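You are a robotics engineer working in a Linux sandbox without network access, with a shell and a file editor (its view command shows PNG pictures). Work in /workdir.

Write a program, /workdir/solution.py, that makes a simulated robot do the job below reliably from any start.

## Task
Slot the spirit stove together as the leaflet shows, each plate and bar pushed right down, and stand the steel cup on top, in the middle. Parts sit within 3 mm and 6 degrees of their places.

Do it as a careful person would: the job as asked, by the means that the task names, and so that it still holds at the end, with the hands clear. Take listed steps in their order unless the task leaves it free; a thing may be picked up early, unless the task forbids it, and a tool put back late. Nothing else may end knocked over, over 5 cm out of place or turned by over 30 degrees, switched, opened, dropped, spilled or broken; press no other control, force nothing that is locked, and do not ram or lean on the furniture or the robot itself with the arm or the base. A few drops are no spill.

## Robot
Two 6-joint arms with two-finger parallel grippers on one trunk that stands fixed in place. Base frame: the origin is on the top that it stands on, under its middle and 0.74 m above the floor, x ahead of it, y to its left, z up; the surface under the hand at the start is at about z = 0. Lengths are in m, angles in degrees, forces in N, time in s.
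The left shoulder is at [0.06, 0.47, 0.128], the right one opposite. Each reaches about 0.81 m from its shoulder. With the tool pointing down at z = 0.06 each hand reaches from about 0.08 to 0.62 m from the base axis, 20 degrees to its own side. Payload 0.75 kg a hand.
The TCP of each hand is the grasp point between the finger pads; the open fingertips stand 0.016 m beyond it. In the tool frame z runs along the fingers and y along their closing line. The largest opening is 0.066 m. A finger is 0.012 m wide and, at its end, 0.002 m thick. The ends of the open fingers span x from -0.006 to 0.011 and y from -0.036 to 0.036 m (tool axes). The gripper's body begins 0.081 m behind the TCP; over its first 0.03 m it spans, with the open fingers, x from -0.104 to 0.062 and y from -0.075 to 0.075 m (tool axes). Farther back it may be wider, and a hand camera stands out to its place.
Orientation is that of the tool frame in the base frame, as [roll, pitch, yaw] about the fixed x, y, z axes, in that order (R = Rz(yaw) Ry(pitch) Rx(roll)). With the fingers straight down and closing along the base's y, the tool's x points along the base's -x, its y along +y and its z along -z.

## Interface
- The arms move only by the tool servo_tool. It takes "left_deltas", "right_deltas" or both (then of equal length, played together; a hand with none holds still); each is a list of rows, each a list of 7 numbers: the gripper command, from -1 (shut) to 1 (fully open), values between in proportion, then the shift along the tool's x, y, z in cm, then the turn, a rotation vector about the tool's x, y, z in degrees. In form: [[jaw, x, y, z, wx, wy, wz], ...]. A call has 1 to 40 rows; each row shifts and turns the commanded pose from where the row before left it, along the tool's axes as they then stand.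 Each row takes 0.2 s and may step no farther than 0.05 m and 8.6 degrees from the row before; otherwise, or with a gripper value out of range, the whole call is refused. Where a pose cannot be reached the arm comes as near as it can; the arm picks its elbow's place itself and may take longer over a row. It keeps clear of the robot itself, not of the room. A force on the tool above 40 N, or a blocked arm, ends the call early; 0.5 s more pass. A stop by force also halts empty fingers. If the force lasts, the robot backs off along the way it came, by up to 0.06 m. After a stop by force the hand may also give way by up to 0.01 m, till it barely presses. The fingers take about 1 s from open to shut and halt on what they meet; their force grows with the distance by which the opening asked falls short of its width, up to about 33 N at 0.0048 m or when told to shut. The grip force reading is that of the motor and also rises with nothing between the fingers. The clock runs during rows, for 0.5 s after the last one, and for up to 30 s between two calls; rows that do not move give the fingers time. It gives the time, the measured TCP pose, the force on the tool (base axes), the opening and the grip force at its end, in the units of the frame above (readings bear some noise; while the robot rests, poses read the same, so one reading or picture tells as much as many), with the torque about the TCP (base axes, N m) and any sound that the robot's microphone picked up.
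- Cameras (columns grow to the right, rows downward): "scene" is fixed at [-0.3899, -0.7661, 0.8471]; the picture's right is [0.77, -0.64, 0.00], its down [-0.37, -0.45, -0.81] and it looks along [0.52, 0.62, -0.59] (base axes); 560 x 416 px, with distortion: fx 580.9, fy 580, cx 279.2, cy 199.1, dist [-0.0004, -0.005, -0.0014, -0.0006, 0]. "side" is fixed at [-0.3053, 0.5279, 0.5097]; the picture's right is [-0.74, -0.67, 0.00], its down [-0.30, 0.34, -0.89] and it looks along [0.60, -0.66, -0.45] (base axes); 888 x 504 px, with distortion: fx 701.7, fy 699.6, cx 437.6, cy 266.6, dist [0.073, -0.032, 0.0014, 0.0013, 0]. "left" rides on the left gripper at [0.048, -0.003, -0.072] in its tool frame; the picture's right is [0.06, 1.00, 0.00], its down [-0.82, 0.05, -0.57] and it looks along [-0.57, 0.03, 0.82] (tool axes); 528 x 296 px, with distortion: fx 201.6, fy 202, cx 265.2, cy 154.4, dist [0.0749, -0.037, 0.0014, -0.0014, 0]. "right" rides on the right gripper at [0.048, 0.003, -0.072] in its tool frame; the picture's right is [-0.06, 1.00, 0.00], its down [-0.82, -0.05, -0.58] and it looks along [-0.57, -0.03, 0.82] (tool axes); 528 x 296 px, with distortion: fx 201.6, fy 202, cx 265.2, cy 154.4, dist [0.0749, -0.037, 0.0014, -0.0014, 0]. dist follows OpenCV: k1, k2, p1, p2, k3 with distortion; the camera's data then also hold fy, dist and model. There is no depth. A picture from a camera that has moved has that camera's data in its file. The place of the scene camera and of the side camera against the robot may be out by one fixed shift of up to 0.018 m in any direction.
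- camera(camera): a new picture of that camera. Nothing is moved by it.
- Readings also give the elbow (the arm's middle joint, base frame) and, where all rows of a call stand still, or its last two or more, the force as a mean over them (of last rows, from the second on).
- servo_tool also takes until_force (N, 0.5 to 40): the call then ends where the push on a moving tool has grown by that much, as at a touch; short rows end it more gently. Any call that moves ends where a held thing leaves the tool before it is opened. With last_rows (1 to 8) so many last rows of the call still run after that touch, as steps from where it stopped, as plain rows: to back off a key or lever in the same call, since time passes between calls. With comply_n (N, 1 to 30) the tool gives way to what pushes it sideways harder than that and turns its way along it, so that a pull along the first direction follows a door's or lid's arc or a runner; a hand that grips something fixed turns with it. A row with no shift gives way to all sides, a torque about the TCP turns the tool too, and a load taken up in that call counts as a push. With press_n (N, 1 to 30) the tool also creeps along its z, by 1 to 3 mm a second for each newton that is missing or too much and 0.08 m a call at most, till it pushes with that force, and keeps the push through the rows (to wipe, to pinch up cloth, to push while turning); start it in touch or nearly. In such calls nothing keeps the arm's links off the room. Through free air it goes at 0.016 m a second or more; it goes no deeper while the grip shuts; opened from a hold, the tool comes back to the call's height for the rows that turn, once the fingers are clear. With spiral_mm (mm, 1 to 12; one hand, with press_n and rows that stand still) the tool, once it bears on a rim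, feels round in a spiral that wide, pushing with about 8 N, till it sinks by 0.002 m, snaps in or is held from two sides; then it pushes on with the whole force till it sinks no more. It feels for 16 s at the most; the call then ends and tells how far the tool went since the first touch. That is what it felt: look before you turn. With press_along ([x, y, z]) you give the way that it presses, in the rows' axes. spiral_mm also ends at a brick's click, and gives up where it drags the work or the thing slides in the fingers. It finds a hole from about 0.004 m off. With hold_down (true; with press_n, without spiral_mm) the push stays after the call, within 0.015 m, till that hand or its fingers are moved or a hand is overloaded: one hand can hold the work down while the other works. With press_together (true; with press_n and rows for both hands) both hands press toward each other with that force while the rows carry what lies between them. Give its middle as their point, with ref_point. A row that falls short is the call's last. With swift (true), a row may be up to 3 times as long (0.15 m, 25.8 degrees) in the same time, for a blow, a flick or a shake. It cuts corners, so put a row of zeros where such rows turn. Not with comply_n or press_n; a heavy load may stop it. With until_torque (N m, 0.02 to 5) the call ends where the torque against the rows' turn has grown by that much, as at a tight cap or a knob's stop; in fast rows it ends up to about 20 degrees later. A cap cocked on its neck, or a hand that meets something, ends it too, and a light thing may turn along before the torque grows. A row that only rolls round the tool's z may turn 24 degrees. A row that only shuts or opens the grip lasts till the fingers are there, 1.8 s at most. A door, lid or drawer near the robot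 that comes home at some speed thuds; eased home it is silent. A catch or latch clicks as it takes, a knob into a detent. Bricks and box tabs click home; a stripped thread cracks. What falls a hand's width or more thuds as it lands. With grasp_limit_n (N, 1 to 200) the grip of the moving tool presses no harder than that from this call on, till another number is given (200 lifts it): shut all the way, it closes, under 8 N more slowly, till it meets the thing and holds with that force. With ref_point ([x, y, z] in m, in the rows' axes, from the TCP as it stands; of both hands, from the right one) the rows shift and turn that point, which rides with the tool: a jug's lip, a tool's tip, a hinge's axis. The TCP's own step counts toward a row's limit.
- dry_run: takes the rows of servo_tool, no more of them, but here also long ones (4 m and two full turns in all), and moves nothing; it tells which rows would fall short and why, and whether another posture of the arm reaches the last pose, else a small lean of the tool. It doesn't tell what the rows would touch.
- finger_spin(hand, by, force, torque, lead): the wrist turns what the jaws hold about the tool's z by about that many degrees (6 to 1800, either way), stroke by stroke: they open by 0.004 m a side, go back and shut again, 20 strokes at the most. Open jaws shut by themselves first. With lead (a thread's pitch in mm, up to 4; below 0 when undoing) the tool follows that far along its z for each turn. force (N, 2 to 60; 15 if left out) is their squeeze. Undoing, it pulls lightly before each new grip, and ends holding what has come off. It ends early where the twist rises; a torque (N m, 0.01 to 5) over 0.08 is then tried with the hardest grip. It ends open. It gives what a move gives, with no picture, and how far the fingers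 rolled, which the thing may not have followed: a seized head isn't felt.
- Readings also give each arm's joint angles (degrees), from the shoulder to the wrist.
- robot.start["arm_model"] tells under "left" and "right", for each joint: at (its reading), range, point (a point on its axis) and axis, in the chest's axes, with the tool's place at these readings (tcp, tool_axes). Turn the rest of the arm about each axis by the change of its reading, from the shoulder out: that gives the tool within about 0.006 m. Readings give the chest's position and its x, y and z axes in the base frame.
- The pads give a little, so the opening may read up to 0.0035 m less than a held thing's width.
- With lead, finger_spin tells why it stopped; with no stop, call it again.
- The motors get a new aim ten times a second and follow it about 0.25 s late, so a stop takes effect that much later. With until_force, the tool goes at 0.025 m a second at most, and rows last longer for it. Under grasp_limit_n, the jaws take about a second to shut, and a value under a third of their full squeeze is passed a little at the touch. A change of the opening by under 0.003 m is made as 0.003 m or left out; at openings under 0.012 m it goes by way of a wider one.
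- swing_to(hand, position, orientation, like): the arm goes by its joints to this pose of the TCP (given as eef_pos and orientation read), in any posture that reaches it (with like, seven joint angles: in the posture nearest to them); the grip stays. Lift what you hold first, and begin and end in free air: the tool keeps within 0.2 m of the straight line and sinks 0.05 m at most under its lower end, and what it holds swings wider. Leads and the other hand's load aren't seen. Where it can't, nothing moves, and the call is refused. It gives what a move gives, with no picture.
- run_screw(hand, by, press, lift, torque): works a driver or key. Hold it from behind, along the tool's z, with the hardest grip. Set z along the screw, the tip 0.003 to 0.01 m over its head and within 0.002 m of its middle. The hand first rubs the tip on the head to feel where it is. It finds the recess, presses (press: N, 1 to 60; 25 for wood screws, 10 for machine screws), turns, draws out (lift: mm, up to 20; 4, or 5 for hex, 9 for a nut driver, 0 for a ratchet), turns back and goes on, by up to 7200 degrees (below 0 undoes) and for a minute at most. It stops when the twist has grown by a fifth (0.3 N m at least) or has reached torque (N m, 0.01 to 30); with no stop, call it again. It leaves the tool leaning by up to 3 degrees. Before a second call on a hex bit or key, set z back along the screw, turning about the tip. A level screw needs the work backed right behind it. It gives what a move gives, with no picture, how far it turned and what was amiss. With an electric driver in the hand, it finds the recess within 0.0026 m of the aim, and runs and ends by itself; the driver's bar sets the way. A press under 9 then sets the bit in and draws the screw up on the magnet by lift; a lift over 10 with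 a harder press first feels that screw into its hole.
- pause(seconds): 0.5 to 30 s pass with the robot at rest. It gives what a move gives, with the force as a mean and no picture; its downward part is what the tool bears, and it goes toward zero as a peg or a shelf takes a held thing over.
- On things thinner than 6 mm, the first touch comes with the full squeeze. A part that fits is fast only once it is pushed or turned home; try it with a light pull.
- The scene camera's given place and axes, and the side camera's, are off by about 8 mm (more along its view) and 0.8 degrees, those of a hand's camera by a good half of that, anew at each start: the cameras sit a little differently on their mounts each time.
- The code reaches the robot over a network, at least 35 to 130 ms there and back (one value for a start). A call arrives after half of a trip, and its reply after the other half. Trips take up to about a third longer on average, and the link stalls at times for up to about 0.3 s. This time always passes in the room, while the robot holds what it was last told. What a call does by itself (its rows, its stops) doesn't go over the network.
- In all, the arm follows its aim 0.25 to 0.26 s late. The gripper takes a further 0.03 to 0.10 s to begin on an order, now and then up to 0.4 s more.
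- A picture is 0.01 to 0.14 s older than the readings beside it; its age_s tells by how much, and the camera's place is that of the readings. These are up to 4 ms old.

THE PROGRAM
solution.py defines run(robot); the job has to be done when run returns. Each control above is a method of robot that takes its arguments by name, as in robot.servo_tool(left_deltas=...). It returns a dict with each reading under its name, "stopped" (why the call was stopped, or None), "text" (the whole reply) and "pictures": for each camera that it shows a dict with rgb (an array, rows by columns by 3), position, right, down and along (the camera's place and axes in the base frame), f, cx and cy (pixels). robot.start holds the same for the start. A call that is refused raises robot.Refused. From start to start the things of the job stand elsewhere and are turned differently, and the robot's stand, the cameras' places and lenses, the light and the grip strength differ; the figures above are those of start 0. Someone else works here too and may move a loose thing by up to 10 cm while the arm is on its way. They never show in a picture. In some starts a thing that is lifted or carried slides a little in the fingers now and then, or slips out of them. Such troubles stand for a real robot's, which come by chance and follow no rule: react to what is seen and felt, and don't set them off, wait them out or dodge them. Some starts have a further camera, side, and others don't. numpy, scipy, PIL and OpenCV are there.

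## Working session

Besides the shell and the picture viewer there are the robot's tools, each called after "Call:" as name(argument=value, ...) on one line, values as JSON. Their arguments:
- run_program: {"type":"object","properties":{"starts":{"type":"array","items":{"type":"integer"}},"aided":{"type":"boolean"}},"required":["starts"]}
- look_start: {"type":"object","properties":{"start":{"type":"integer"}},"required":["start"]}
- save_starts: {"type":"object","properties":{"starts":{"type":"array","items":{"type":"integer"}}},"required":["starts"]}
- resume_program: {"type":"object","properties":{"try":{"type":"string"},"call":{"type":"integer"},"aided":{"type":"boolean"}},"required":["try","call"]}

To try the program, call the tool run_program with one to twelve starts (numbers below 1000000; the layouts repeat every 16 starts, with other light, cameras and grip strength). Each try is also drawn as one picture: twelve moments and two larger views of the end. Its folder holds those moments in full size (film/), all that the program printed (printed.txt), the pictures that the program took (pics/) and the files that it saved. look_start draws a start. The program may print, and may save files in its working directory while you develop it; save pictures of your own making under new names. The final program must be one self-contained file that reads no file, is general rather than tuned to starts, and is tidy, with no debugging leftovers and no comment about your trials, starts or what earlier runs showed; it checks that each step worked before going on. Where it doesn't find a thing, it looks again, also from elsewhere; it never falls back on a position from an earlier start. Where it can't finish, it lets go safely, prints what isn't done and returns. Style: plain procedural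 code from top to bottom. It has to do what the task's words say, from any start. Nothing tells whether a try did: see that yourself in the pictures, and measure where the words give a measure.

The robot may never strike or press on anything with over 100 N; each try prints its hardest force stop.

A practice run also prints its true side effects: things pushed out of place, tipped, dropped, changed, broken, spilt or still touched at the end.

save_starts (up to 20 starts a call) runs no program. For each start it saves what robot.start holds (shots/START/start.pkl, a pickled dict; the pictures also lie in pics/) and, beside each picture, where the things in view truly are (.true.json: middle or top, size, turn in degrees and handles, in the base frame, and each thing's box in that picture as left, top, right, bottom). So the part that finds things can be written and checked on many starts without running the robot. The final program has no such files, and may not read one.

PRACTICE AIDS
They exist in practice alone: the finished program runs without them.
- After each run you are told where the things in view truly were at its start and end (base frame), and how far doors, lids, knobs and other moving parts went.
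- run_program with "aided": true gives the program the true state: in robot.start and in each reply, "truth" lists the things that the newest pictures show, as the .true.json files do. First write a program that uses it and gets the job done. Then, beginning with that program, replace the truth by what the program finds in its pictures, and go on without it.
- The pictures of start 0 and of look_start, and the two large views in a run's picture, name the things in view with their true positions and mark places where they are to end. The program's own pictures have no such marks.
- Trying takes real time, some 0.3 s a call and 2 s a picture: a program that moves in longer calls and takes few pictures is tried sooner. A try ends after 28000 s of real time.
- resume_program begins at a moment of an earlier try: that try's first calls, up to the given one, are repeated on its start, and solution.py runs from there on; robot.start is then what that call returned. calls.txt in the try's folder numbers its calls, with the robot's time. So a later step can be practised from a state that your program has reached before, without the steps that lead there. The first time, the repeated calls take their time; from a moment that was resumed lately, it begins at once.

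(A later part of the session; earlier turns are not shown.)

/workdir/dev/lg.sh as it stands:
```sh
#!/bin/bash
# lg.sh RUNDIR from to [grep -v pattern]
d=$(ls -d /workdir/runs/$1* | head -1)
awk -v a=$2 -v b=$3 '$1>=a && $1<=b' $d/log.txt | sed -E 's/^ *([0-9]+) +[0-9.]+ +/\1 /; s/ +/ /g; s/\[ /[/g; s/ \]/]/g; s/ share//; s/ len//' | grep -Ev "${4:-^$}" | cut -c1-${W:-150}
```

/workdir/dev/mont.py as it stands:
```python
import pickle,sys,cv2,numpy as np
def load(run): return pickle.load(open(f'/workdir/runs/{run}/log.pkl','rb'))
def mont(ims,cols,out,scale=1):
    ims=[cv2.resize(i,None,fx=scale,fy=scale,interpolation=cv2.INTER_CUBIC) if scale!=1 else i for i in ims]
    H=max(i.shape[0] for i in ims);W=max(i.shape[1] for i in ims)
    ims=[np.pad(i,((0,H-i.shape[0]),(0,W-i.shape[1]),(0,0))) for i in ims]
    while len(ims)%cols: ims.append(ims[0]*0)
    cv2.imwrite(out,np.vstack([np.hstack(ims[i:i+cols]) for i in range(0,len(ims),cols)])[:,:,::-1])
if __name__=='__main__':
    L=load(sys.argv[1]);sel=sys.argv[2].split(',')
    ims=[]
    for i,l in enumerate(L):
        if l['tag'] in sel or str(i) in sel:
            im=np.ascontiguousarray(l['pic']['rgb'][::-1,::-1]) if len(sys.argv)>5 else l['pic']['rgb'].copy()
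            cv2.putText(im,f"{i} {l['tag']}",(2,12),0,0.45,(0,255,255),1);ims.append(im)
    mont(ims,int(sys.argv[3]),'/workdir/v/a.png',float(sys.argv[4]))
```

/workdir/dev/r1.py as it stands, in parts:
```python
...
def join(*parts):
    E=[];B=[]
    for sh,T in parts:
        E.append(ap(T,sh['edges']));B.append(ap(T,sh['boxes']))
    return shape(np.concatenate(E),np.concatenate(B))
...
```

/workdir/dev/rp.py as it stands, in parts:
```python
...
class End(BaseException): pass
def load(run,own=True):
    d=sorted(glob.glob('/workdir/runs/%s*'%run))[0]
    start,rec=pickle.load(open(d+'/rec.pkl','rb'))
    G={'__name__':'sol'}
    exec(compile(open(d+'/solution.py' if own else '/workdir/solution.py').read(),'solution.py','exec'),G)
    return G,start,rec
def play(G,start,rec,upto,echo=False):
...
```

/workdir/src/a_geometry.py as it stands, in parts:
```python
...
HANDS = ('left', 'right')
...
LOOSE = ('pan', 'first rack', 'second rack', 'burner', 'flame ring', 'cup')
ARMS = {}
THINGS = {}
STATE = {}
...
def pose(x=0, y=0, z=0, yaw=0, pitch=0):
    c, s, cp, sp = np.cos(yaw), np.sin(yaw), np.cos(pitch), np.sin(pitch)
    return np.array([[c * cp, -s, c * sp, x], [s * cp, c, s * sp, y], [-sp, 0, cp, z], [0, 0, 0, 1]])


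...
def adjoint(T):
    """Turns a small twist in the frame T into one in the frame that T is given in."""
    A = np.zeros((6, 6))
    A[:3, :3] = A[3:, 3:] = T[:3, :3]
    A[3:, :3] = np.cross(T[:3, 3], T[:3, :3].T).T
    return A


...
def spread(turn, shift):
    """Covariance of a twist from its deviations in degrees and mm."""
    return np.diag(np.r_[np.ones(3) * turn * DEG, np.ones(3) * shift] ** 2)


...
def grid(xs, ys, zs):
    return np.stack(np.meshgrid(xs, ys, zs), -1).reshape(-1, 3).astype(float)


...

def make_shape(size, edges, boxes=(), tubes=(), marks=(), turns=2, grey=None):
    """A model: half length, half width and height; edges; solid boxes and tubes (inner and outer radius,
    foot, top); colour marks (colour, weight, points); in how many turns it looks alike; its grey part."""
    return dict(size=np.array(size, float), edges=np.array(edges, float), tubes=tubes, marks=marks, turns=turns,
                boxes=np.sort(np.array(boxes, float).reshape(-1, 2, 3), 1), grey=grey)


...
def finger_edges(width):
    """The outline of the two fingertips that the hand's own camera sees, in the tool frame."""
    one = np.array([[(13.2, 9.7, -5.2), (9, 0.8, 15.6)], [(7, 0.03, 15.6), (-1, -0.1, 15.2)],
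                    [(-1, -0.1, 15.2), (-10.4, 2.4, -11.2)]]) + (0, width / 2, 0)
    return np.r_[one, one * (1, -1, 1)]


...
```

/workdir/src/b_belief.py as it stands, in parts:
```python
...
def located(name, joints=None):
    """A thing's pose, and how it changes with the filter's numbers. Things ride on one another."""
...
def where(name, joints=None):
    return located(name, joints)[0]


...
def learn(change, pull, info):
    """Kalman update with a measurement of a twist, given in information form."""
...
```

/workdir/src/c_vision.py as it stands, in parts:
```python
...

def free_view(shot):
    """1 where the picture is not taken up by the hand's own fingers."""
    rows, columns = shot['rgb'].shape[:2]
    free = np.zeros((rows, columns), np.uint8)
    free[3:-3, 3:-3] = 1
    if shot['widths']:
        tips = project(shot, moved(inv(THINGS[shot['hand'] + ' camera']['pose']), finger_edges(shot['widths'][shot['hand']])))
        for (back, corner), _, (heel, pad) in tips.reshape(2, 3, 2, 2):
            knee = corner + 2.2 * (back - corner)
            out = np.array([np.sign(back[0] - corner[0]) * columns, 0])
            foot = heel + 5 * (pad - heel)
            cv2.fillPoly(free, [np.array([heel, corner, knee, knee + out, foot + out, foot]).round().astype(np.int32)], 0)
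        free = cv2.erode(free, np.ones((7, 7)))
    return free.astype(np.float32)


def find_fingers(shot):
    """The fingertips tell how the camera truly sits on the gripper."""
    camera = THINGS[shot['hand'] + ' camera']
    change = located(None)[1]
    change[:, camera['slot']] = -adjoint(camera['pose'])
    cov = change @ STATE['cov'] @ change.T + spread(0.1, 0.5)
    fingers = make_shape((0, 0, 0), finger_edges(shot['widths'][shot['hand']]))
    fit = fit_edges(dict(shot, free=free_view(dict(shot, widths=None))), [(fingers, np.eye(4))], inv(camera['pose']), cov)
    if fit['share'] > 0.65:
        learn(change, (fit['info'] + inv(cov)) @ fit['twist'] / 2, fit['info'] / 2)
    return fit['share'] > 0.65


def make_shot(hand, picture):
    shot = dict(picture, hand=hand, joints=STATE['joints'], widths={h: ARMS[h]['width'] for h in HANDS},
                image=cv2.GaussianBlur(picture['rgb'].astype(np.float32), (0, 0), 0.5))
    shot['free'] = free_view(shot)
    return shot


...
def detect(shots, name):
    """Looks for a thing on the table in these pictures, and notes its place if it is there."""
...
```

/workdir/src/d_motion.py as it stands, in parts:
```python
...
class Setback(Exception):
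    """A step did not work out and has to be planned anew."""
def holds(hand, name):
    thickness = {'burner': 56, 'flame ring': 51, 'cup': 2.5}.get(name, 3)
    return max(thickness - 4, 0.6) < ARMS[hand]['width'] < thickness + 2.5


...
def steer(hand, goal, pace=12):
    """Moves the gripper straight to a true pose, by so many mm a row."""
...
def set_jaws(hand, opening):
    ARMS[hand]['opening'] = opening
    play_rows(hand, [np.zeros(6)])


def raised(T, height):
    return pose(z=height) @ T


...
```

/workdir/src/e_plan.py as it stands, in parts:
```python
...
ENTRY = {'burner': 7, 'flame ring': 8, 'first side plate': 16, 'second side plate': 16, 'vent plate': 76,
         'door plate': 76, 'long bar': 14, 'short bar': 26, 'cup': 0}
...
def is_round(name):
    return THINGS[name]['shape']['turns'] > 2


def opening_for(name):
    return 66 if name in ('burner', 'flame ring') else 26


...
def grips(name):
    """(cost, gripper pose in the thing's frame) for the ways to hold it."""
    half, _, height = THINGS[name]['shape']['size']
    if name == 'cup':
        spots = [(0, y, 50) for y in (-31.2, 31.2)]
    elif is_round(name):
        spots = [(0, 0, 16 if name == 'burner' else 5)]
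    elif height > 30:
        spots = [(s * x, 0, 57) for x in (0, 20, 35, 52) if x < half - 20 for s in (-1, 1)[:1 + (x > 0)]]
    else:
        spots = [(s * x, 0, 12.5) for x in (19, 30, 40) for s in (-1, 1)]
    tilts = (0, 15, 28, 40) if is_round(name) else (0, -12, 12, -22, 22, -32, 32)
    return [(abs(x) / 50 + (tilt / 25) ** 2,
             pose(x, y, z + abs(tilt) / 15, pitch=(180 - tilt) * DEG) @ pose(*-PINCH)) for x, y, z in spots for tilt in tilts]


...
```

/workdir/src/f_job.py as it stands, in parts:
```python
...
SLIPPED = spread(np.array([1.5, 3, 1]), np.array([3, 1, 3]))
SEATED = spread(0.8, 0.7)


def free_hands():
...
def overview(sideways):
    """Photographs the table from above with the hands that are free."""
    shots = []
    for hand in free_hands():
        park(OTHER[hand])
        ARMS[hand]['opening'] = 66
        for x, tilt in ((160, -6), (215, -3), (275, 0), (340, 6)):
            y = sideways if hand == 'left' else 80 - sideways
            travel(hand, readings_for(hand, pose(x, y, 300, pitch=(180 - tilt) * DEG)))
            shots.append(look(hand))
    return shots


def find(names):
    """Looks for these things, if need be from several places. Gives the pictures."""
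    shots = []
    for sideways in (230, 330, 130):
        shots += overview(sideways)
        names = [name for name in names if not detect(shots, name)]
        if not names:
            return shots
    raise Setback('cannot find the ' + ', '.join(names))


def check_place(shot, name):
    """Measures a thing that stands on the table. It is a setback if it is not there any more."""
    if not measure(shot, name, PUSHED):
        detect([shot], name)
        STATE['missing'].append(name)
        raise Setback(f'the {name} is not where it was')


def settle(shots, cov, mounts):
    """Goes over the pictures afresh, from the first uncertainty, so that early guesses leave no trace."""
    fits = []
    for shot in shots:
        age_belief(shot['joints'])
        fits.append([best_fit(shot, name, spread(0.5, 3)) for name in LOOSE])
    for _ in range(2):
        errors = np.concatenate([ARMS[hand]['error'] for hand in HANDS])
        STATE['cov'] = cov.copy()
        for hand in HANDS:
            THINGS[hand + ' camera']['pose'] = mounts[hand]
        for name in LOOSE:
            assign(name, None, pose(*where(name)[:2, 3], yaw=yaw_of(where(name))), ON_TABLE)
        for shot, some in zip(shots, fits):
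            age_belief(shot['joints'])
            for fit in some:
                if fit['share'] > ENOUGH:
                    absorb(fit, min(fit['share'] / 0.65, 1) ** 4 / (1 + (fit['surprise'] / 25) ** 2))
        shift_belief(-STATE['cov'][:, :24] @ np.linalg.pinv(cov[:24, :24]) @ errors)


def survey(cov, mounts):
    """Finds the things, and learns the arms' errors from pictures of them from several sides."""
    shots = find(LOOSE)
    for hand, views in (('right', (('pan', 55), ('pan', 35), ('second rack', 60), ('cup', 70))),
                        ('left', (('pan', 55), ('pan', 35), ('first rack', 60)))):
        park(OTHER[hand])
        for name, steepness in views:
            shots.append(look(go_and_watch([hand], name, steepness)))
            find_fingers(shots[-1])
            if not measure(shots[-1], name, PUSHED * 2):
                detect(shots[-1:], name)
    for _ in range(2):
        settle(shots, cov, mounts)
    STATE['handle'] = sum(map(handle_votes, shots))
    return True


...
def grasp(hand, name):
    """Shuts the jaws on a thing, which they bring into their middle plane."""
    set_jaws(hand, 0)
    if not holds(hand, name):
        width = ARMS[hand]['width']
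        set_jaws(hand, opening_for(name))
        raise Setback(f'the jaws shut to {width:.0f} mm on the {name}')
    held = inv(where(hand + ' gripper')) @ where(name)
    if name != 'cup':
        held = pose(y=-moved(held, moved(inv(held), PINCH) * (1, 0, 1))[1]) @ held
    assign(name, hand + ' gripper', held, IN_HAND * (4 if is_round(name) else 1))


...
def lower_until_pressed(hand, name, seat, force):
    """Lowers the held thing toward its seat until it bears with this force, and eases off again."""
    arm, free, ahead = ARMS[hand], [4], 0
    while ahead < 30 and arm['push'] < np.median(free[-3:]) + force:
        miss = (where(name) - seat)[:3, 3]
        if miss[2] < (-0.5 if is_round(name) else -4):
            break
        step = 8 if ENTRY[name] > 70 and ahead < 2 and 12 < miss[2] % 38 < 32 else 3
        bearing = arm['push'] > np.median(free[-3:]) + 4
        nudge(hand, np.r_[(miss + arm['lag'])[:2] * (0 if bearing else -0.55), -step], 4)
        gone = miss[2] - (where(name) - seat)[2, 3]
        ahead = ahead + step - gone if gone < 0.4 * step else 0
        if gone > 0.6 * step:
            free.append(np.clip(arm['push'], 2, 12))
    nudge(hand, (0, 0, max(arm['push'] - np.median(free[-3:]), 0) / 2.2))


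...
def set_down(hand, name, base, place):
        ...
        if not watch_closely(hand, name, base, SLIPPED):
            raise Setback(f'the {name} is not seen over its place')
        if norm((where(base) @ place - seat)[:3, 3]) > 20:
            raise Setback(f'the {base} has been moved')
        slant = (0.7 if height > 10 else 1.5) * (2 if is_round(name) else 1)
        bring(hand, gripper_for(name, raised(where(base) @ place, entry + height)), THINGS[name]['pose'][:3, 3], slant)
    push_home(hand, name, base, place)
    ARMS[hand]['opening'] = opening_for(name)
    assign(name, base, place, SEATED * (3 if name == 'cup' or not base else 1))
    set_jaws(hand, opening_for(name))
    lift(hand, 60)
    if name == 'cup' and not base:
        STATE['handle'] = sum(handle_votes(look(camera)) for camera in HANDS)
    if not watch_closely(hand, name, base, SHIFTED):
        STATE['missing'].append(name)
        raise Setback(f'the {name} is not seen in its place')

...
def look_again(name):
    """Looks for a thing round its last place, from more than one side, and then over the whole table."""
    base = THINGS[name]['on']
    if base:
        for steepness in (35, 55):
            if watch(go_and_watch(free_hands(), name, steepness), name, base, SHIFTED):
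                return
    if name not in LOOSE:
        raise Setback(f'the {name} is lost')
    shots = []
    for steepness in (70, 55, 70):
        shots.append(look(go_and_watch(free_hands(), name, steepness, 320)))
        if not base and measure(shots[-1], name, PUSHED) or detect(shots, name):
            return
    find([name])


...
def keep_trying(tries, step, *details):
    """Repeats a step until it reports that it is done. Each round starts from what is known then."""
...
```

Call:
run_program(starts=[1,3,9], aided=true)

```text
start 1: the program ran to its end; ended at 704 s after 567 calls; force stops 0; side effects: none; picture: runs/019_start1/film.png
truly, at the start (base frame, m): stove pan middle [0.317, 0.141, 0.011], turned -99.0 degrees; side plate middle [0.243, 0.351, 0.05], turned 28.0 degrees; side plate middle [0.274, -0.146, 0.05], turned -13.0 degrees; door plate middle [0.285, -0.097, 0.05], turned -13.0 degrees; vent plate middle [0.22, 0.395, 0.05], turned 28.0 degrees; long pot bar middle [0.267, 0.307, 0.025], turned 28.0 degrees; short pot bar middle [0.296, -0.048, 0.025], turned -13.0 degrees; spirit burner middle [0.4, 0.342, 0.019], turned -72.0 degrees; flame ring middle [0.458, 0.12, 0.008], turned -33.0 degrees; steel cup middle [0.463, -0.011, 0.035], turned -4.0 degrees; plate rest middle [0.285, -0.097, 0.011], turned -103.0 degrees; plate rest middle [0.243, 0.351, 0.011], turned -62.0 degrees; stove leaflet middle [0.643, 0.119, 0.133], turned -92.0 degrees; penlight cell middle [0.265, -0.33, 0.012], turned -90.0 degrees; penlight cell middle [0.265, -0.37, 0.012], turned -90.0 degrees; green flashlight middle [0.38, -0.385, 0.073], turned -81.0 degrees
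truly, at the end (base frame, m): stove pan middle [0.317, 0.141, 0.011], turned -99.0 degrees; side plate middle [0.308, 0.082, 0.044], turned -9.0 degrees; side plate middle [0.327, 0.2, 0.044], turned 171.0 degrees; door plate middle [0.367, 0.133, 0.044], turned -99.0 degrees; vent plate middle [0.268, 0.149, 0.044], turned -99.0 degrees; long pot bar middle [0.318, 0.141, 0.081], turned -99.0 degrees; short pot bar middle [0.318, 0.14, 0.081], turned -9.0 degrees; spirit burner middle [0.316, 0.141, 0.025], turned -110.0 degrees; flame ring middle [0.316, 0.141, 0.044], turned 89.0 degrees; steel cup middle [0.331, 0.138, 0.129], turned -5.0 degrees; yellow flashlight middle [0.39, -0.475, 0.098], turned -112.0 degrees; green flashlight middle [0.38, -0.385, 0.073], turned -81.0 degrees; d cell middle [0.265, -0.419, 0.022], turned -90.0 degrees; d cell middle [0.265, -0.479, 0.022], turned -90.0 degrees; penlight cell middle [0.265, -0.37, 0.012], turned -90.0 degrees; battery rest middle [0.265, -0.41, 0.004], turned -90.0 degrees
The stove is put together and the cup stands on it.

start 3: the program ran to its end; ended at 689 s after 540 calls; force stops 0; side effects: none; picture: runs/019_start3/film.png
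truly, at the start (base frame, m): stove pan middle [0.192, 0.216, 0.011], turned 84.0 degrees; side plate middle [0.269, 0.438, 0.05], turned 7.0 degrees; side plate middle [0.259, -0.022, 0.05], turned 30.0 degrees; door plate middle [0.234, 0.022, 0.05], turned 30.0 degrees; vent plate middle [0.263, 0.487, 0.05], turned 7.0 degrees; long pot bar middle [0.275, 0.388, 0.025], turned 7.0 degrees; short pot bar middle [0.21, 0.065, 0.025], turned 30.0 degrees; spirit burner middle [0.352, 0.311, 0.019], turned 84.0 degrees; flame ring middle [0.337, 0.214, 0.008], turned -117.0 degrees; steel cup middle [0.4, 0.111, 0.035], turned -162.0 degrees; yellow flashlight middle [0.34, -0.425, 0.098], turned -112.0 degrees; green flashlight middle [0.33, -0.335, 0.073], turned -81.0 degrees; flashlight leaflet middle [0.559, -0.625, 0.133], turned -90.0 degrees; d cell middle [0.215, -0.429, 0.022], turned -90.0 degrees; d cell middle [0.215, -0.369, 0.022], turned -90.0 degrees; plate rest middle [0.269, 0.438, 0.011], turned -83.0 degrees
truly, at the end (base frame, m): stove pan middle [0.192, 0.216, 0.011], turned 84.0 degrees; side plate middle [0.198, 0.275, 0.044], turned -6.0 degrees; side plate middle [0.186, 0.156, 0.044], turned -6.0 degrees; door plate middle [0.142, 0.221, 0.044], turned 84.0 degrees; vent plate middle [0.242, 0.21, 0.044], turned -96.0 degrees; long pot bar middle [0.192, 0.215, 0.081], turned -96.0 degrees; short pot bar middle [0.192, 0.215, 0.081], turned 174.0 degrees; spirit burner middle [0.192, 0.216, 0.025], turned 47.0 degrees; flame ring middle [0.192, 0.216, 0.044], turned -139.0 degrees; steel cup middle [0.186, 0.226, 0.129], turned 120.0 degrees; yellow flashlight middle [0.34, -0.425, 0.098], turned -112.0 degrees; green flashlight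 middle [0.33, -0.335, 0.073], turned -81.0 degrees; d cell middle [0.215, -0.429, 0.022], turned -90.0 degrees; d cell middle [0.215, -0.369, 0.022], turned -90.0 degrees; plate rest middle [0.269, 0.438, 0.011], turned -83.0 degrees; battery rest middle [0.215, -0.36, 0.004], turned -90.0 degrees
Setback: the cup is not where it was
The stove is put together and the cup stands on it.

start 9: the program ran to its end; ended at 757 s after 646 calls; force stops 0; side effects: none; picture: runs/019_start9/film.png
truly, at the start (base frame, m): stove pan middle [0.223, 0.15, 0.011], turned 0.0 degrees; side plate middle [0.25, 0.353, 0.05], turned 22.0 degrees; side plate middle [0.272, -0.189, 0.05], turned 5.0 degrees; door plate middle [0.267, -0.139, 0.05], turned 5.0 degrees; vent plate middle [0.231, 0.399, 0.05], turned 22.0 degrees; long pot bar middle [0.269, 0.307, 0.025], turned 22.0 degrees; short pot bar middle [0.263, -0.089, 0.025], turned 5.0 degrees; spirit burner middle [0.406, 0.28, 0.019], turned -14.0 degrees; flame ring middle [0.26, -0.003, 0.008], turned 106.0 degrees; steel cup middle [0.411, 0.075, 0.035], turned -10.0 degrees; plate rest middle [0.267, -0.139, 0.011], turned -85.0 degrees; stove leaflet middle [0.591, 0.088, 0.133], turned -91.0 degrees; plate rest middle [0.25, 0.353, 0.011], turned -68.0 degrees; penlight cell middle [0.215, -0.38, 0.012], turned -90.0 degrees; green flashlight middle [0.33, -0.435, 0.073], turned -81.0 degrees; penlight cell middle [0.215, -0.42, 0.012], turned -90.0 degrees
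truly, at the end (base frame, m): stove pan middle [0.223, 0.15, 0.011], turned 0.0 degrees; side plate middle [0.283, 0.151, 0.044], turned -89.0 degrees; side plate middle [0.163, 0.151, 0.044], turned 91.0 degrees; door plate middle [0.222, 0.201, 0.044], turned -180.0 degrees; vent plate middle [0.224, 0.101, 0.044], turned 1.0 degrees; long pot bar middle [0.259, 0.332, 0.025], turned 24.0 degrees; short pot bar middle [0.263, -0.089, 0.025], turned 5.0 degrees; spirit burner middle [0.223, 0.151, 0.025], turned 1.0 degrees; flame ring middle [0.222, 0.152, 0.044], turned 103.0 degrees; steel cup middle [0.411, 0.075, 0.035], turned -10.0 degrees; green flashlight middle [0.33, -0.435, 0.073], turned -81.0 degrees; yellow flashlight middle [0.34, -0.525, 0.098], turned -112.0 degrees; d cell middle [0.215, -0.469, 0.022], turned -90.0 degrees; penlight cell middle [0.215, -0.42, 0.012], turned -90.0 degrees; d cell middle [0.215, -0.529, 0.022], turned -90.0 degrees; penlight cell middle [0.215, -0.38, 0.012], turned -90.0 degrees
Setback: the flame ring is not where it was
Setback: the jaws shut to 13 mm on the long bar
Setback: the jaws shut to 13 mm on the long bar
Setback: the jaws shut to 13 mm on the long bar
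Setback: the jaws shut to 13 mm on the long bar
Setback: the jaws shut to 13 mm on the long bar
Setback: the jaws shut to 13 mm on the long bar
Setback: the jaws shut to 13 mm on the long bar
Setback: the jaws shut to 13 mm on the long bar
Setback: the jaws shut to 13 mm on the long bar
Setback: the jaws shut to 13 mm on the long bar
Setback: the jaws shut to 13 mm on the long bar
Setback: the jaws shut to 13 mm on the long bar
Setback: the jaws shut to 13 mm on the long bar
Setback: the jaws shut to 13 mm on the long bar
Not done: long bar, short bar, cup
```

```bash
cd /workdir && python3 dev/score.py 019 && n=$(grep -m1 "take long bar" runs/019_start9/log.txt | awk '{print $1}') && dev/lg.sh 019_start9 $n $((n+26)) 'travel' | cut -c1-135; grep -E "SET " runs/019_start9/log.txt | awk '{print $1,$4}' | tr '\n' ' '
```

```text
019_start1 567 calls OK   burner 1.0, ring 1.0, side 0.5, side 0.7, vent 0.4, door 0.6, long 1.0, short 1.4, cup 1.8 setbacks 0
019_start3 540 calls OK   burner 0.0, ring 0.0, side 0.7, side 0.4, vent 0.8, door 0.4, long 1.0, short 1.0, cup 2.3 setbacks 1
019_start9 646 calls FAIL burner 1.0, ring 2.2, side 1.0, side 1.0, vent 1.4, door 1.4, long 193.8, short 248.7, cup 210.8 setbacks 15
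420 fit left/pan 0.58 3637 tw [0.1 -0.5 0. 0.3 0.2 0.3] chi 7
420 SET door plate [0.2 0. -0.3 1. -0.1 0.4]
420 plan long bar cost 0.7 left left [19. 0. 12.5]/0
420 > take long bar
423 fit left/first rack 0.65 3208 tw [-0.1 -0. -0.2 -0.8 1.6 -1.8] chi 7
424 steer left z 75.4 err [0.4 0.2 0.5] rot [-0.1 0.2 -0.2] Fz 7.1 w 25.5
426 fit left/first rack 0.68 3570 tw [0. -0. -0.1 0.3 0.8 -1.3] chi 7
427 nudge left [-0.6 0.1 -10.2] got [0.6 -0. -9.] rot [-0. -0.1 0.] z 66.4 Fz 7.4 w 25.5
428 nudge left [-0.5 0.1 -9.1] got [-0.1 -0. -10.] rot [0. 0. 0.] z 56.4 Fz 6.7 w 25.5
429 nudge left [-0.4 0.1 -9.9] got [-1.1 0.5 -9.5] rot [-0. 0.1 -0.1] z 46.9 Fz 6.6 w 25.5
430 nudge left [0. -0.1 -7.2] got [0.7 -0.7 -7.] rot [0.1 -0.1 0.] z 39.9 Fz 7.3 w 25.5
431 TRUE long pot bar [266. 312. 25.] P [162. -43.] yaw 22.0 tilt 1 [12. 38.]
431 TRUE plate rest [247. 358. 11.] P [208. -24.] yaw -68.0 tilt 0 [0. 21.]
431 jaws left 0 -> 13.0
432 TRUE long pot bar [266. 312. 25.] P [162. -43.] yaw 22.0 tilt 0 [12. 38.]
432 jaws left 26 -> 26.1
432 SETBACK the jaws shut to 13 mm on the long bar
432 > recover
433 > lift_clear left
434 steer left z 43.8 err [-1.2 0.6 -0.9] rot [0.1 -0.1 0.1] Fz -10.0 w 26.1
435 steer left z 53.8 err [-0.9 -0.1 -0.7] rot [0.3 0. -0.] Fz -10.0 w 26.1
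436 steer left z 88.8 err [0.4 0.3 -0.2] rot [-0.3 0.4 0.1] Fz -9.4 w 26.1
436 > lift_clear right
436 plan long bar cost 0.7 left left [19. 0. 12.5]/0
436 > take long bar
439 fit left/first rack 0.66 3210 tw [0.2 -0. 0.1 0.3 1.7 -1.] chi 16
440 steer left z 75.3 err [0.9 -1.3 0.4] rot [-0.1 -0.5 0.1] Fz 6.3 w 26.1
442 fit left/first rack 0.71 3461 tw [-0.2 -0.1 0. 0.5 1. -1.1] chi 11
443 nudge left [-0.9 1.9 -10.] got [-1.3 1.4 -9.3] rot [0. 0. 0.] z 66.0 Fz 7.0 w 26.1
444 nudge left [0.1 0.2 -8.7] got [1.1 -0.1 -9.] rot [-0. 0.1 0.] z 57.1 Fz 7.3 w 26.1
445 nudge left [-0.2 0.2 -10.5] got [-0.4 0.4 -10.6] rot [0. 0. 0.] z 46.4 Fz 7.4 w 26.1
446 nudge left [-0.1 0.1 -6.6] got [0.2 0.2 -7.1] rot [0. 0. 0.] z 39.3 Fz 7.1 w 26.1
99 burner 157 flame 209 first 267 second 335 vent 420 door 
```

```bash
cd /workdir && export OMP_NUM_THREADS=1 OPENBLAS_NUM_THREADS=1 && cat > dev/t16.py <<'E'
# finger fits and the camera mounts in a run
import sys;sys.path.insert(0,'/workdir/dev')
from rp import *
ims=[]
for run in sys.argv[2:]:
    G,start,rec=load(run,not os.environ.get('SRC'));ff=G['find_fingers'];res=[];m0={}
    fe=G['fit_edges']
    def fit_edges(shot,members,*a):
        o=fe(shot,members,*a)
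        if len(members[0][0]['edges'])==6: res.append('%s %.2f'%(shot['hand'][0],o['share']));m0.setdefault(shot['hand'],G['THINGS'][shot['hand']+' camera']['pose'])
        return o
    G['fit_edges']=fit_edges
    play(G,start,rec,int(sys.argv[1]))
    print(run,' '.join(res))
    for h in G['HANDS']:
        C=G['THINGS'][h+' camera'];print('  ',h,'mount',(C['pose']-m0[h])[:3,3],'sd',np.sqrt(np.diag(G['STATE']['cov'])[C['slot']][3:]),'arm',G['ARMS'][h]['error']/G['DEG'])
        shot=[s for s in G['SHOTS'] if s['hand']==h and s['widths'][h]>20][-1]
        P=G['project'](shot,G['moved'](np.linalg.inv(C['pose']),G['finger_edges'](shot['widths'][h])))
        im=cv2.resize((255*(shot['rgb'][90:190,170:360]/255)**0.6).astype(np.uint8),None,fx=4,fy=4,interpolation=cv2.INTER_CUBIC)
        for a,b in (P-(170,90)+0.5)*4-0.5: cv2.line(im,tuple((a*16).astype(int)),tuple((b*16).astype(int)),(0,255,0),1,cv2.LINE_AA,4)
        ims.append(im)
mont(ims[:2],2,'/workdir/v/a.png')
E
python3 dev/t16.py 428 019_start9
```

```text
019_start9 l 0.82 r 0.94 r 0.93 r 0.92 r 0.96 r 0.96 l 0.76 l 0.75 l 0.71
   left mount [-0.4 -5.9 -2.9] sd [0.2 0.2 0.2] arm [-0.2  0.6 -0.2 -1.  -1.6 -0.6  0.  -0.1 -0.2  1.   1.2  0. ]
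   right mount [ 2.6 -3.1  5.8] sd [0.3 0.2 0.2] arm [-0.3 -0.5  0.8 -1.2 -1.  -0.3  0.   0.  -0.  -0.1 -0.   0. ]
```

View /workdir/v/a.png

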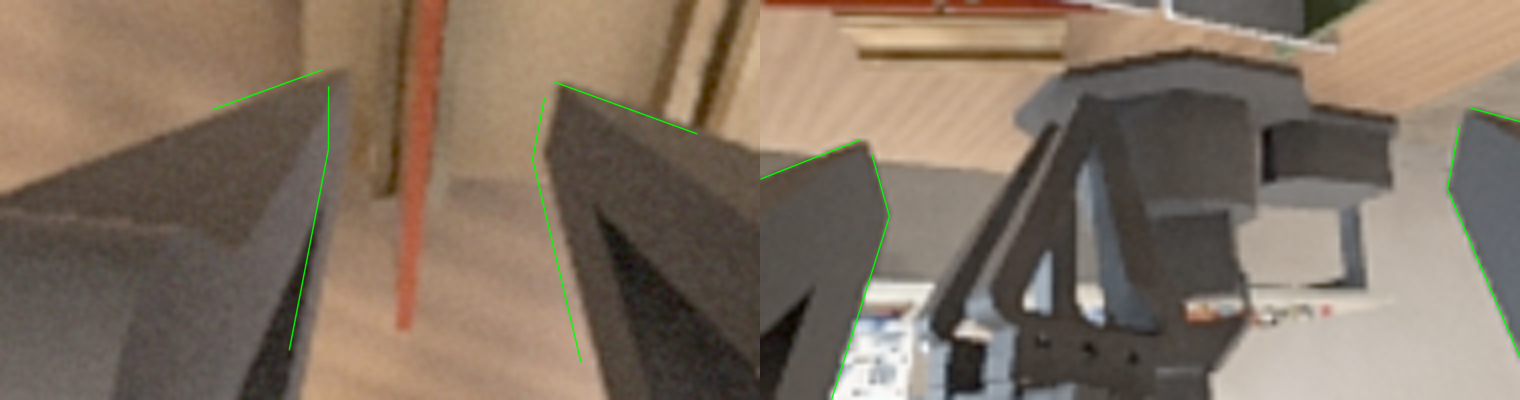

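```bash
cd /workdir && export OMP_NUM_THREADS=1 OPENBLAS_NUM_THREADS=1 && cat > dev/t17.py <<'E'
import sys;sys.path.insert(0,'/workdir/dev')
from rp import *
for run in sys.argv[1:]:
    G,start,rec=load(run);G['find_fingers']=lambda s:None
    def det(*a): raise End()
    G['detect']=det
    play(G,start,rec,40);inv=np.linalg.inv
    for h in G['HANDS']:
        C=G['THINGS'][h+' camera']['pose'];A=G['adjoint'](C)
        cov=A@G['spread'](0.45,np.array([3.5,3.5,7]))@A.T+G['spread'](0.1,0.5)
        out=[]
        shots=[s for s in G['SHOTS'] if s['hand']==h]
        shots.append(dict(shots[-1],image=np.mean([s['image'] for s in shots],0)))
        for shot in shots:
            f=G['make_shape']((0,0,0),G['finger_edges'](shot['widths'][h]))
            fit=G['fit_edges'](dict(shot,free=G['free_view'](dict(shot,widths=None))),[(f,np.eye(4))],inv(C),cov)
            out.append('%.2f%s'%(fit['share'],str((-fit['twist'][3:]).round().astype(int)).replace('  ',' ')))
        print(run[4:],h[0],' '.join(out))
E
python3 dev/t17.py 019_start{9,1,3} 016_start{0,2,11} 015_start5
```

```text
start9 l 0.82[-2 -5 0] 0.79[-2 -5 0] 0.78[-2 -5 0] 0.79[-2 -5 0] 0.92[ 1 -8 -8] 0.94[ 1 -8 -8]
start9 r 0.94[ 2 -3 5] 0.95[ 2 -3 5] 0.97[ 2 -3 5] 0.96[ 2 -3 5] 0.96[ 2 -3 5] 0.97[ 2 -3 5]
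start1 l 0.97[ 2 4 -5] 0.93[ 2 4 -5] 0.92[ 2 4 -5] 0.96[ 2 4 -5] 0.97[ 2 4 -5] 0.97[ 2 4 -5]
start1 r 0.89[ 0 1 -2] 0.96[ 0 1 -2] 0.94[ 0 1 -2] 0.94[ 0 1 -2] 0.88[ 0 1 -2] 0.96[ 0 1 -2]
start3 l 0.95[ 2 2 -7] 0.94[ 2 2 -7] 0.96[ 2 3 -7] 0.95[ 2 3 -7] 0.91[ 2 2 -7] 0.96[ 2 2 -7]
start3 r 0.95[ 4 -1 -6] 0.82[ 4 -1 -6] 0.95[ 4 -1 -6] 0.97[ 4 -1 -6] 0.93[ 4 -1 -6] 0.97[ 4 -1 -6]
start0 l 0.96[ 3 -1 -2] 0.90[ 3 -1 -2] 0.96[ 3 -1 -2] 0.97[ 3 -1 -2] 0.97[ 3 -1 -2]
start0 r 0.96[ 2 -1 -1] 0.91[ 2 -1 -1] 0.97[ 2 -1 -1] 0.97[ 2 -1 -1] 0.97[ 2 -1 -1]
start2 l 0.88[-5 2 6] 0.89[-5 2 6] 0.94[-5 2 6] 0.94[-5 2 6] 0.95[-5 2 6]
start2 r 0.96[-2 6 -1] 0.82[-2 6 -1] 0.93[-2 6 -1] 0.96[-2 6 -1] 0.95[-2 6 -1]
start11 l 0.93[ 2 -1 -4] 0.91[ 2 -1 -4] 0.95[ 2 -1 -4] 0.96[ 2 -1 -4] 0.96[ 2 -1 -4]
start11 r 0.94[-3 2 5] 0.83[-3 2 5] 0.92[-3 2 5] 0.95[-3 2 5] 0.96[-3 2 5]
start5 l 0.97[-3 -2 5] 0.96[-3 -2 5] 0.97[-3 -2 5] 0.97[-3 -2 5] 0.97[-3 -2 5]
start5 r 0.96[2 3 0] 0.93[2 3 0] 0.96[2 3 0] 0.94[2 3 0] 0.96[2 3 0]
```

```bash
cd /workdir && for r in 019_start1 019_start3; do n=$(grep -m1 "SET cup" runs/$r/log.txt | awk '{print $1}'); dev/lg.sh $r $((n-30)) $n 'travel|> |/pan' | grep -E "cup|jaws|nudge" | cut -c1-118 | tail -22; echo; done
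```

```text
544 TRUE steel cup [329. 139. 147.] P [12.2 -0.1] yaw -5.0 tilt 1 [111. 183.]
545 fit left/cup 0.68 568 tw [0. 0.3 0.1 0. 0.1 -0.4] chi 2
546 TRUE steel cup [330. 138. 141.] P [13.3 -0.9] yaw -5.0 tilt 1 [105. 177.]
546 nudge left [-0.1 -0. -7.5] got [0.9 -0.6 -6.1] rot [-0.2 -0.1 -0.1] z 170.5 Fz 5.8 w 4.3
547 TRUE steel cup [330. 138. 140.] P [13.3 -0.9] yaw -5.0 tilt 1 [105. 176.]
548 fit right/cup 0.73 363 tw [0. -0.1 0. -1.2 -0. -0.4] chi 2
550 fit left/cup 0.64 568 tw [0. 0.1 0. 0.1 0.1 -0.3] chi 1
551 TRUE steel cup [330. 138. 135.] P [13.3 -0.9] yaw -5.0 tilt 1 [99. 171.]
551 nudge left [-0.2 0.3 -5.6] got [-0.2 0. -4.8] rot [-0.1 -0. -0.] z 164.9 Fz 6.5 w 4.3
552 TRUE steel cup [330. 138. 133.] P [13.3 -0.9] yaw -5.0 tilt 1 [97. 169.]
552 nudge left [-0.1 0.3 -3.] got [0.3 -0.2 -2.2] rot [-0. 0. -0.] z 162.7 Fz 6.0 w 4.3
553 TRUE steel cup [330. 138. 130.] P [13.3 -0.9] yaw -6.0 tilt 1 [94. 166.]
553 nudge left [-0.1 0.4 -3.] got [0.1 0.3 -3.1] rot [-0. 0. -0.] z 159.5 Fz 7.2 w 4.3
554 TRUE steel cup [331. 137. 130.] P [14.5 -1.8] yaw -5.0 tilt 1 [93. 166.]
554 nudge left [-0.2 0.3 -3.] got [0.1 -1.1 -0.6] rot [-0.4 -0.3 -0.] z 159.0 Fz 13.7 w 4.3
555 nudge left [0. 0. 3.5] got [-0. -0.1 -0.] rot [-0. 0.1 -0.] z 158.9 Fz 4.9 w 4.3
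557 fit right/cup 0.70 365 tw [0.1 0.2 0. -1.5 0.1 -0.1] chi 3
557 offset cup [2.8 -0.8]
558 TRUE steel cup [331. 138. 129.] P [14.3 -0.8] yaw -5.0 tilt 0 [94. 164.]
563 fit right/cup 0.72 461 tw [-0.5 -1. 0. -0.4 -0. -1.3] chi 2
565 fit left/cup 0.78 687 tw [0.1 0.4 -0.2 -0.8 -0.2 0.9] chi 3
565 SET cup [-0.4 -0.7 -0.2 -0.1 -0.2 -0.9]

516 TRUE steel cup [186. 227. 146.] P [7.1 -10.3] yaw 120.0 tilt 0 [111. 181.]
517 fit right/cup 0.80 326 tw [-0.3 -0.5 0. 0.3 -0.2 -0.3] chi 1
518 TRUE steel cup [186. 227. 145.] P [7.1 -10.3] yaw 120.0 tilt 0 [110. 181.]
519 fit left/cup 0.68 744 tw [0.2 0.1 0. -0.2 0.2 0.2] chi 2
520 TRUE steel cup [186. 227. 140.] P [7.1 -10.3] yaw 120.0 tilt 0 [105. 175.]
520 nudge left [-0.1 -0.1 -6.8] got [-0. -0.3 -5.] rot [-0.1 -0.1 0.] z 169.1 Fz 5.0 w 3.5
521 TRUE steel cup [186. 226. 140.] P [7. -9.3] yaw 120.0 tilt 0 [104. 175.]
522 fit right/cup 0.77 328 tw [-0.4 -0.7 0. 0.3 -0.1 -0.6] chi 3
523 TRUE steel cup [186. 227. 139.] P [7.1 -10.3] yaw 120.0 tilt 0 [104. 175.]
524 fit left/cup 0.67 744 tw [0.2 -0. 0.1 -0.1 0.2 0.2] chi 1
525 TRUE steel cup [186. 226. 135.] P [7. -9.3] yaw 120.0 tilt 0 [99. 170.]
525 nudge left [-0.3 0.3 -5.6] got [-0.1 -0.1 -4.6] rot [-0.1 -0.1 0.] z 163.3 Fz 5.7 w 3.5
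526 TRUE steel cup [186. 226. 131.] P [7. -9.3] yaw 120.0 tilt 0 [96. 167.]
526 nudge left [-0.2 0.2 -3.] got [-0.2 0. -3.5] rot [0. 0. 0.] z 159.8 Fz 4.5 w 3.5
527 TRUE steel cup [186. 226. 129.] P [7. -9.3] yaw 120.0 tilt 0 [94. 164.]
527 nudge left [-0.2 0.3 -3.] got [0.6 -0.7 -2.1] rot [-0.1 -0.1 0.] z 157.7 Fz 10.0 w 3.5
528 nudge left [0. 0. 2.5] got [0. 0.1 0.] rot [-0. 0. 0.1] z 157.7 Fz 1.7 w 3.5
530 fit right/cup 0.78 330 tw [-0.3 -0.5 -0. -0.1 -0.1 -0.] chi 2
530 offset cup [2.2 0.2]
536 fit right/cup 0.79 381 tw [-0.7 -1.4 -0. 1.2 0. -0.5] chi 2
538 fit left/cup 0.72 756 tw [0.5 0.9 0.4 0.7 -0.2 1.4] chi 8
538 SET cup [-0.3 -0.6 0.3 1.6 -0.1 0.3]
```

```bash
cd /workdir && cat > dev/ed.py <<'E'
A='/workdir/src/a_geometry.py';B='/workdir/src/b_belief.py';C='/workdir/src/c_vision.py';D='/workdir/src/d_motion.py';E='/workdir/src/e_plan.py';F='/workdir/src/f_job.py';H='/workdir/dev/hook.py'
def sub(path,a,b):
    s=open(path).read()
    assert s.count(a)==1,(path,a,s.count(a))
    open(path,'w').write(s.replace(a,b))
def between(path,a,b,new):
    s=open(path).read();i=s.index(a);j=s.index(b,i+1) if b else len(s)
    open(path,'w').write(s[:i]+new+s[j:])
E
python3 - <<'E'
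import sys;sys.path.insert(0,'/workdir/dev')
from ed import *
between(C,'def find_fingers(','def make_shot(','''def find_fingers(shots):
    """The fingertips stand still in a hand's pictures, and tell how its camera truly sits on the gripper."""
    shot = dict(shots[0], image=np.mean([shot['image'] for shot in shots], axis=0), free=free_view(dict(shots[0], widths=None)))
    camera = THINGS[shot['hand'] + ' camera']
    change = located(None)[1]
    change[:, camera['slot']] = -adjoint(camera['pose'])
    cov = change @ STATE['cov'] @ change.T + spread(0.1, 0.5)
    fingers = [(make_shape((0, 0, 0), finger_edges(shot['widths'][shot['hand']])), np.eye(4))]
    fits = [(fit_edges(shot, fingers, inv(camera['pose']) @ pose(*shift), cov), shift)
            for shift in grid((-5, 0, 5), (-6, 0, 6), (-7, 0, 7))]
    fit, shift = max(fits, key=lambda entry: entry[0]['share'] - norm(entry[1]) / 500)
    if fit['share'] < 0.7:
        return False
    learn(change, 2 * (fit['info'] @ (fit['twist'] + np.r_[0, 0, 0, shift]) + inv(cov) @ fit['twist']), 2 * fit['info'])
    for shot in shots:
        shot['free'] = free_view(shot)
    return True


''')
between(F,'def find(names)','def check_place(','''def find(names, shots):
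    """Looks for these things in the pictures, and takes more from other places while any is not found."""
    for sideways in (330, 130, 230, None):
        names = [name for name in names if not detect(shots, name)]
        if not names:
            return
        if sideways:
            shots += overview(sideways)
    raise Setback('cannot find the ' + ', '.join(names))


''')
sub(F,"    find([name])\n","    find([name], [])\n")
sub(F,'''def survey(cov, mounts):
    """Finds the things, and learns the arms' errors from pictures of them from several sides."""
    shots = find(LOOSE)
''','''def first_look(shots):
    """Takes the first pictures, and finds the fingers in them."""
    shots[:] = overview(230)
    for hand in HANDS:
        own = [shot for shot in shots if shot['hand'] == hand]
        ARMS[hand]['lens'] = own[0]
        if not find_fingers(own):
            raise Setback(f'the {hand} camera does not show the fingers')
    return True


def survey(shots, cov, mounts):
    """Finds the things, and learns the arms' errors from pictures of them from several sides."""
    find(LOOSE, shots)
''')
sub(F,"            find_fingers(shots[-1])\n","")
sub(F,"""    for hand in HANDS:
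        ARMS[hand]['lens'] = make_shot(hand, robot.start['pictures'][hand])
        find_fingers(ARMS[hand]['lens'])
    going = keep_trying(2, survey, STATE['cov'].copy(), {hand: THINGS[hand + ' camera']['pose'] for hand in HANDS})
""","""    shots = []
    going = keep_trying(3, first_look, shots)
    mounts = {hand: THINGS[hand + ' camera']['pose'] for hand in HANDS}
    going = going and keep_trying(2, survey, shots, STATE['cov'].copy(), mounts)
""")
sub(F,'''    set_jaws(hand, 0)
    if not holds(hand, name):
''','''    set_jaws(hand, 0)
    if 9 < ARMS[hand]['width'] < 16 and THINGS[name]['on'] in LOOSE:
        set_jaws(hand, opening_for(name))
        steer(hand, raised(where(hand + ' gripper'), 4))
        set_jaws(hand, 0)
    if not holds(hand, name):
''')
sub(F,'''"""Shuts the jaws on a thing, which they bring into their middle plane."""''','''"""Shuts the jaws on a thing, which they bring into their middle plane. If they catch the rack's rails, it grips higher."""''')
sub(E,"(s * x, 0, 12.5)","(s * x, 0, 13.5)")
sub(D,"'cup': 2.5}","'cup': 4}")
sub(F,"""        if miss[2] < (-0.5 if is_round(name) else -4):
            break
        step = 8 if ENTRY[name] > 70 and ahead < 2 and 12 < miss[2] % 38 < 32 else 3
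""","""        if miss[2] < (0.4 if is_round(name) else -4):
            break
        step = 8 if ENTRY[name] > 70 and ahead < 2 and 12 < miss[2] % 38 < 32 else 3
        if is_round(name):
            step = min(miss[2] + 1, 3)
""")
sub(F,"""SEATED * (3 if name == 'cup' or not base else 1))""","""STANDING if name == 'cup' or not base else SEATED)""")
sub(F,"""SEATED = spread(0.8, 0.7)
""","""SEATED = spread(0.8, 0.7)
STANDING = spread(0.2, np.array([1.5, 1.5, 0.3]))
""")
E
export OMP_NUM_THREADS=1 OPENBLAS_NUM_THREADS=1; dev/build.sh dev; SRC=1 python3 dev/t16.py 50 019_start9 2>&1 | cut -c1-200 | tail -2; python3 dev/t15.py 019_start{9,1}
```

```text
1633 solution.py
   left mount [ 1.2 -8.7 -7.1] sd [0.2 0.2 0.2] arm [ 0.2  0.6  0.2 -1.1 -1.7 -0.   0.  -0.1 -0.1 -0.2 -0.4  0. ]
   right mount [ 2.4 -3.2  5.7] sd [0.3 0.2 0.1] arm [-0.   0.4  0.2 -1.2 -0.9 -0.2  0.  -0.  -0.1 -0.5 -0.   0. ]
019_start9 26 1s pan ? burn ? flam ? cup ? vent ? door ?
019_start1 26 1s pan ? burn ? flam ? cup ? vent ? door ?
```

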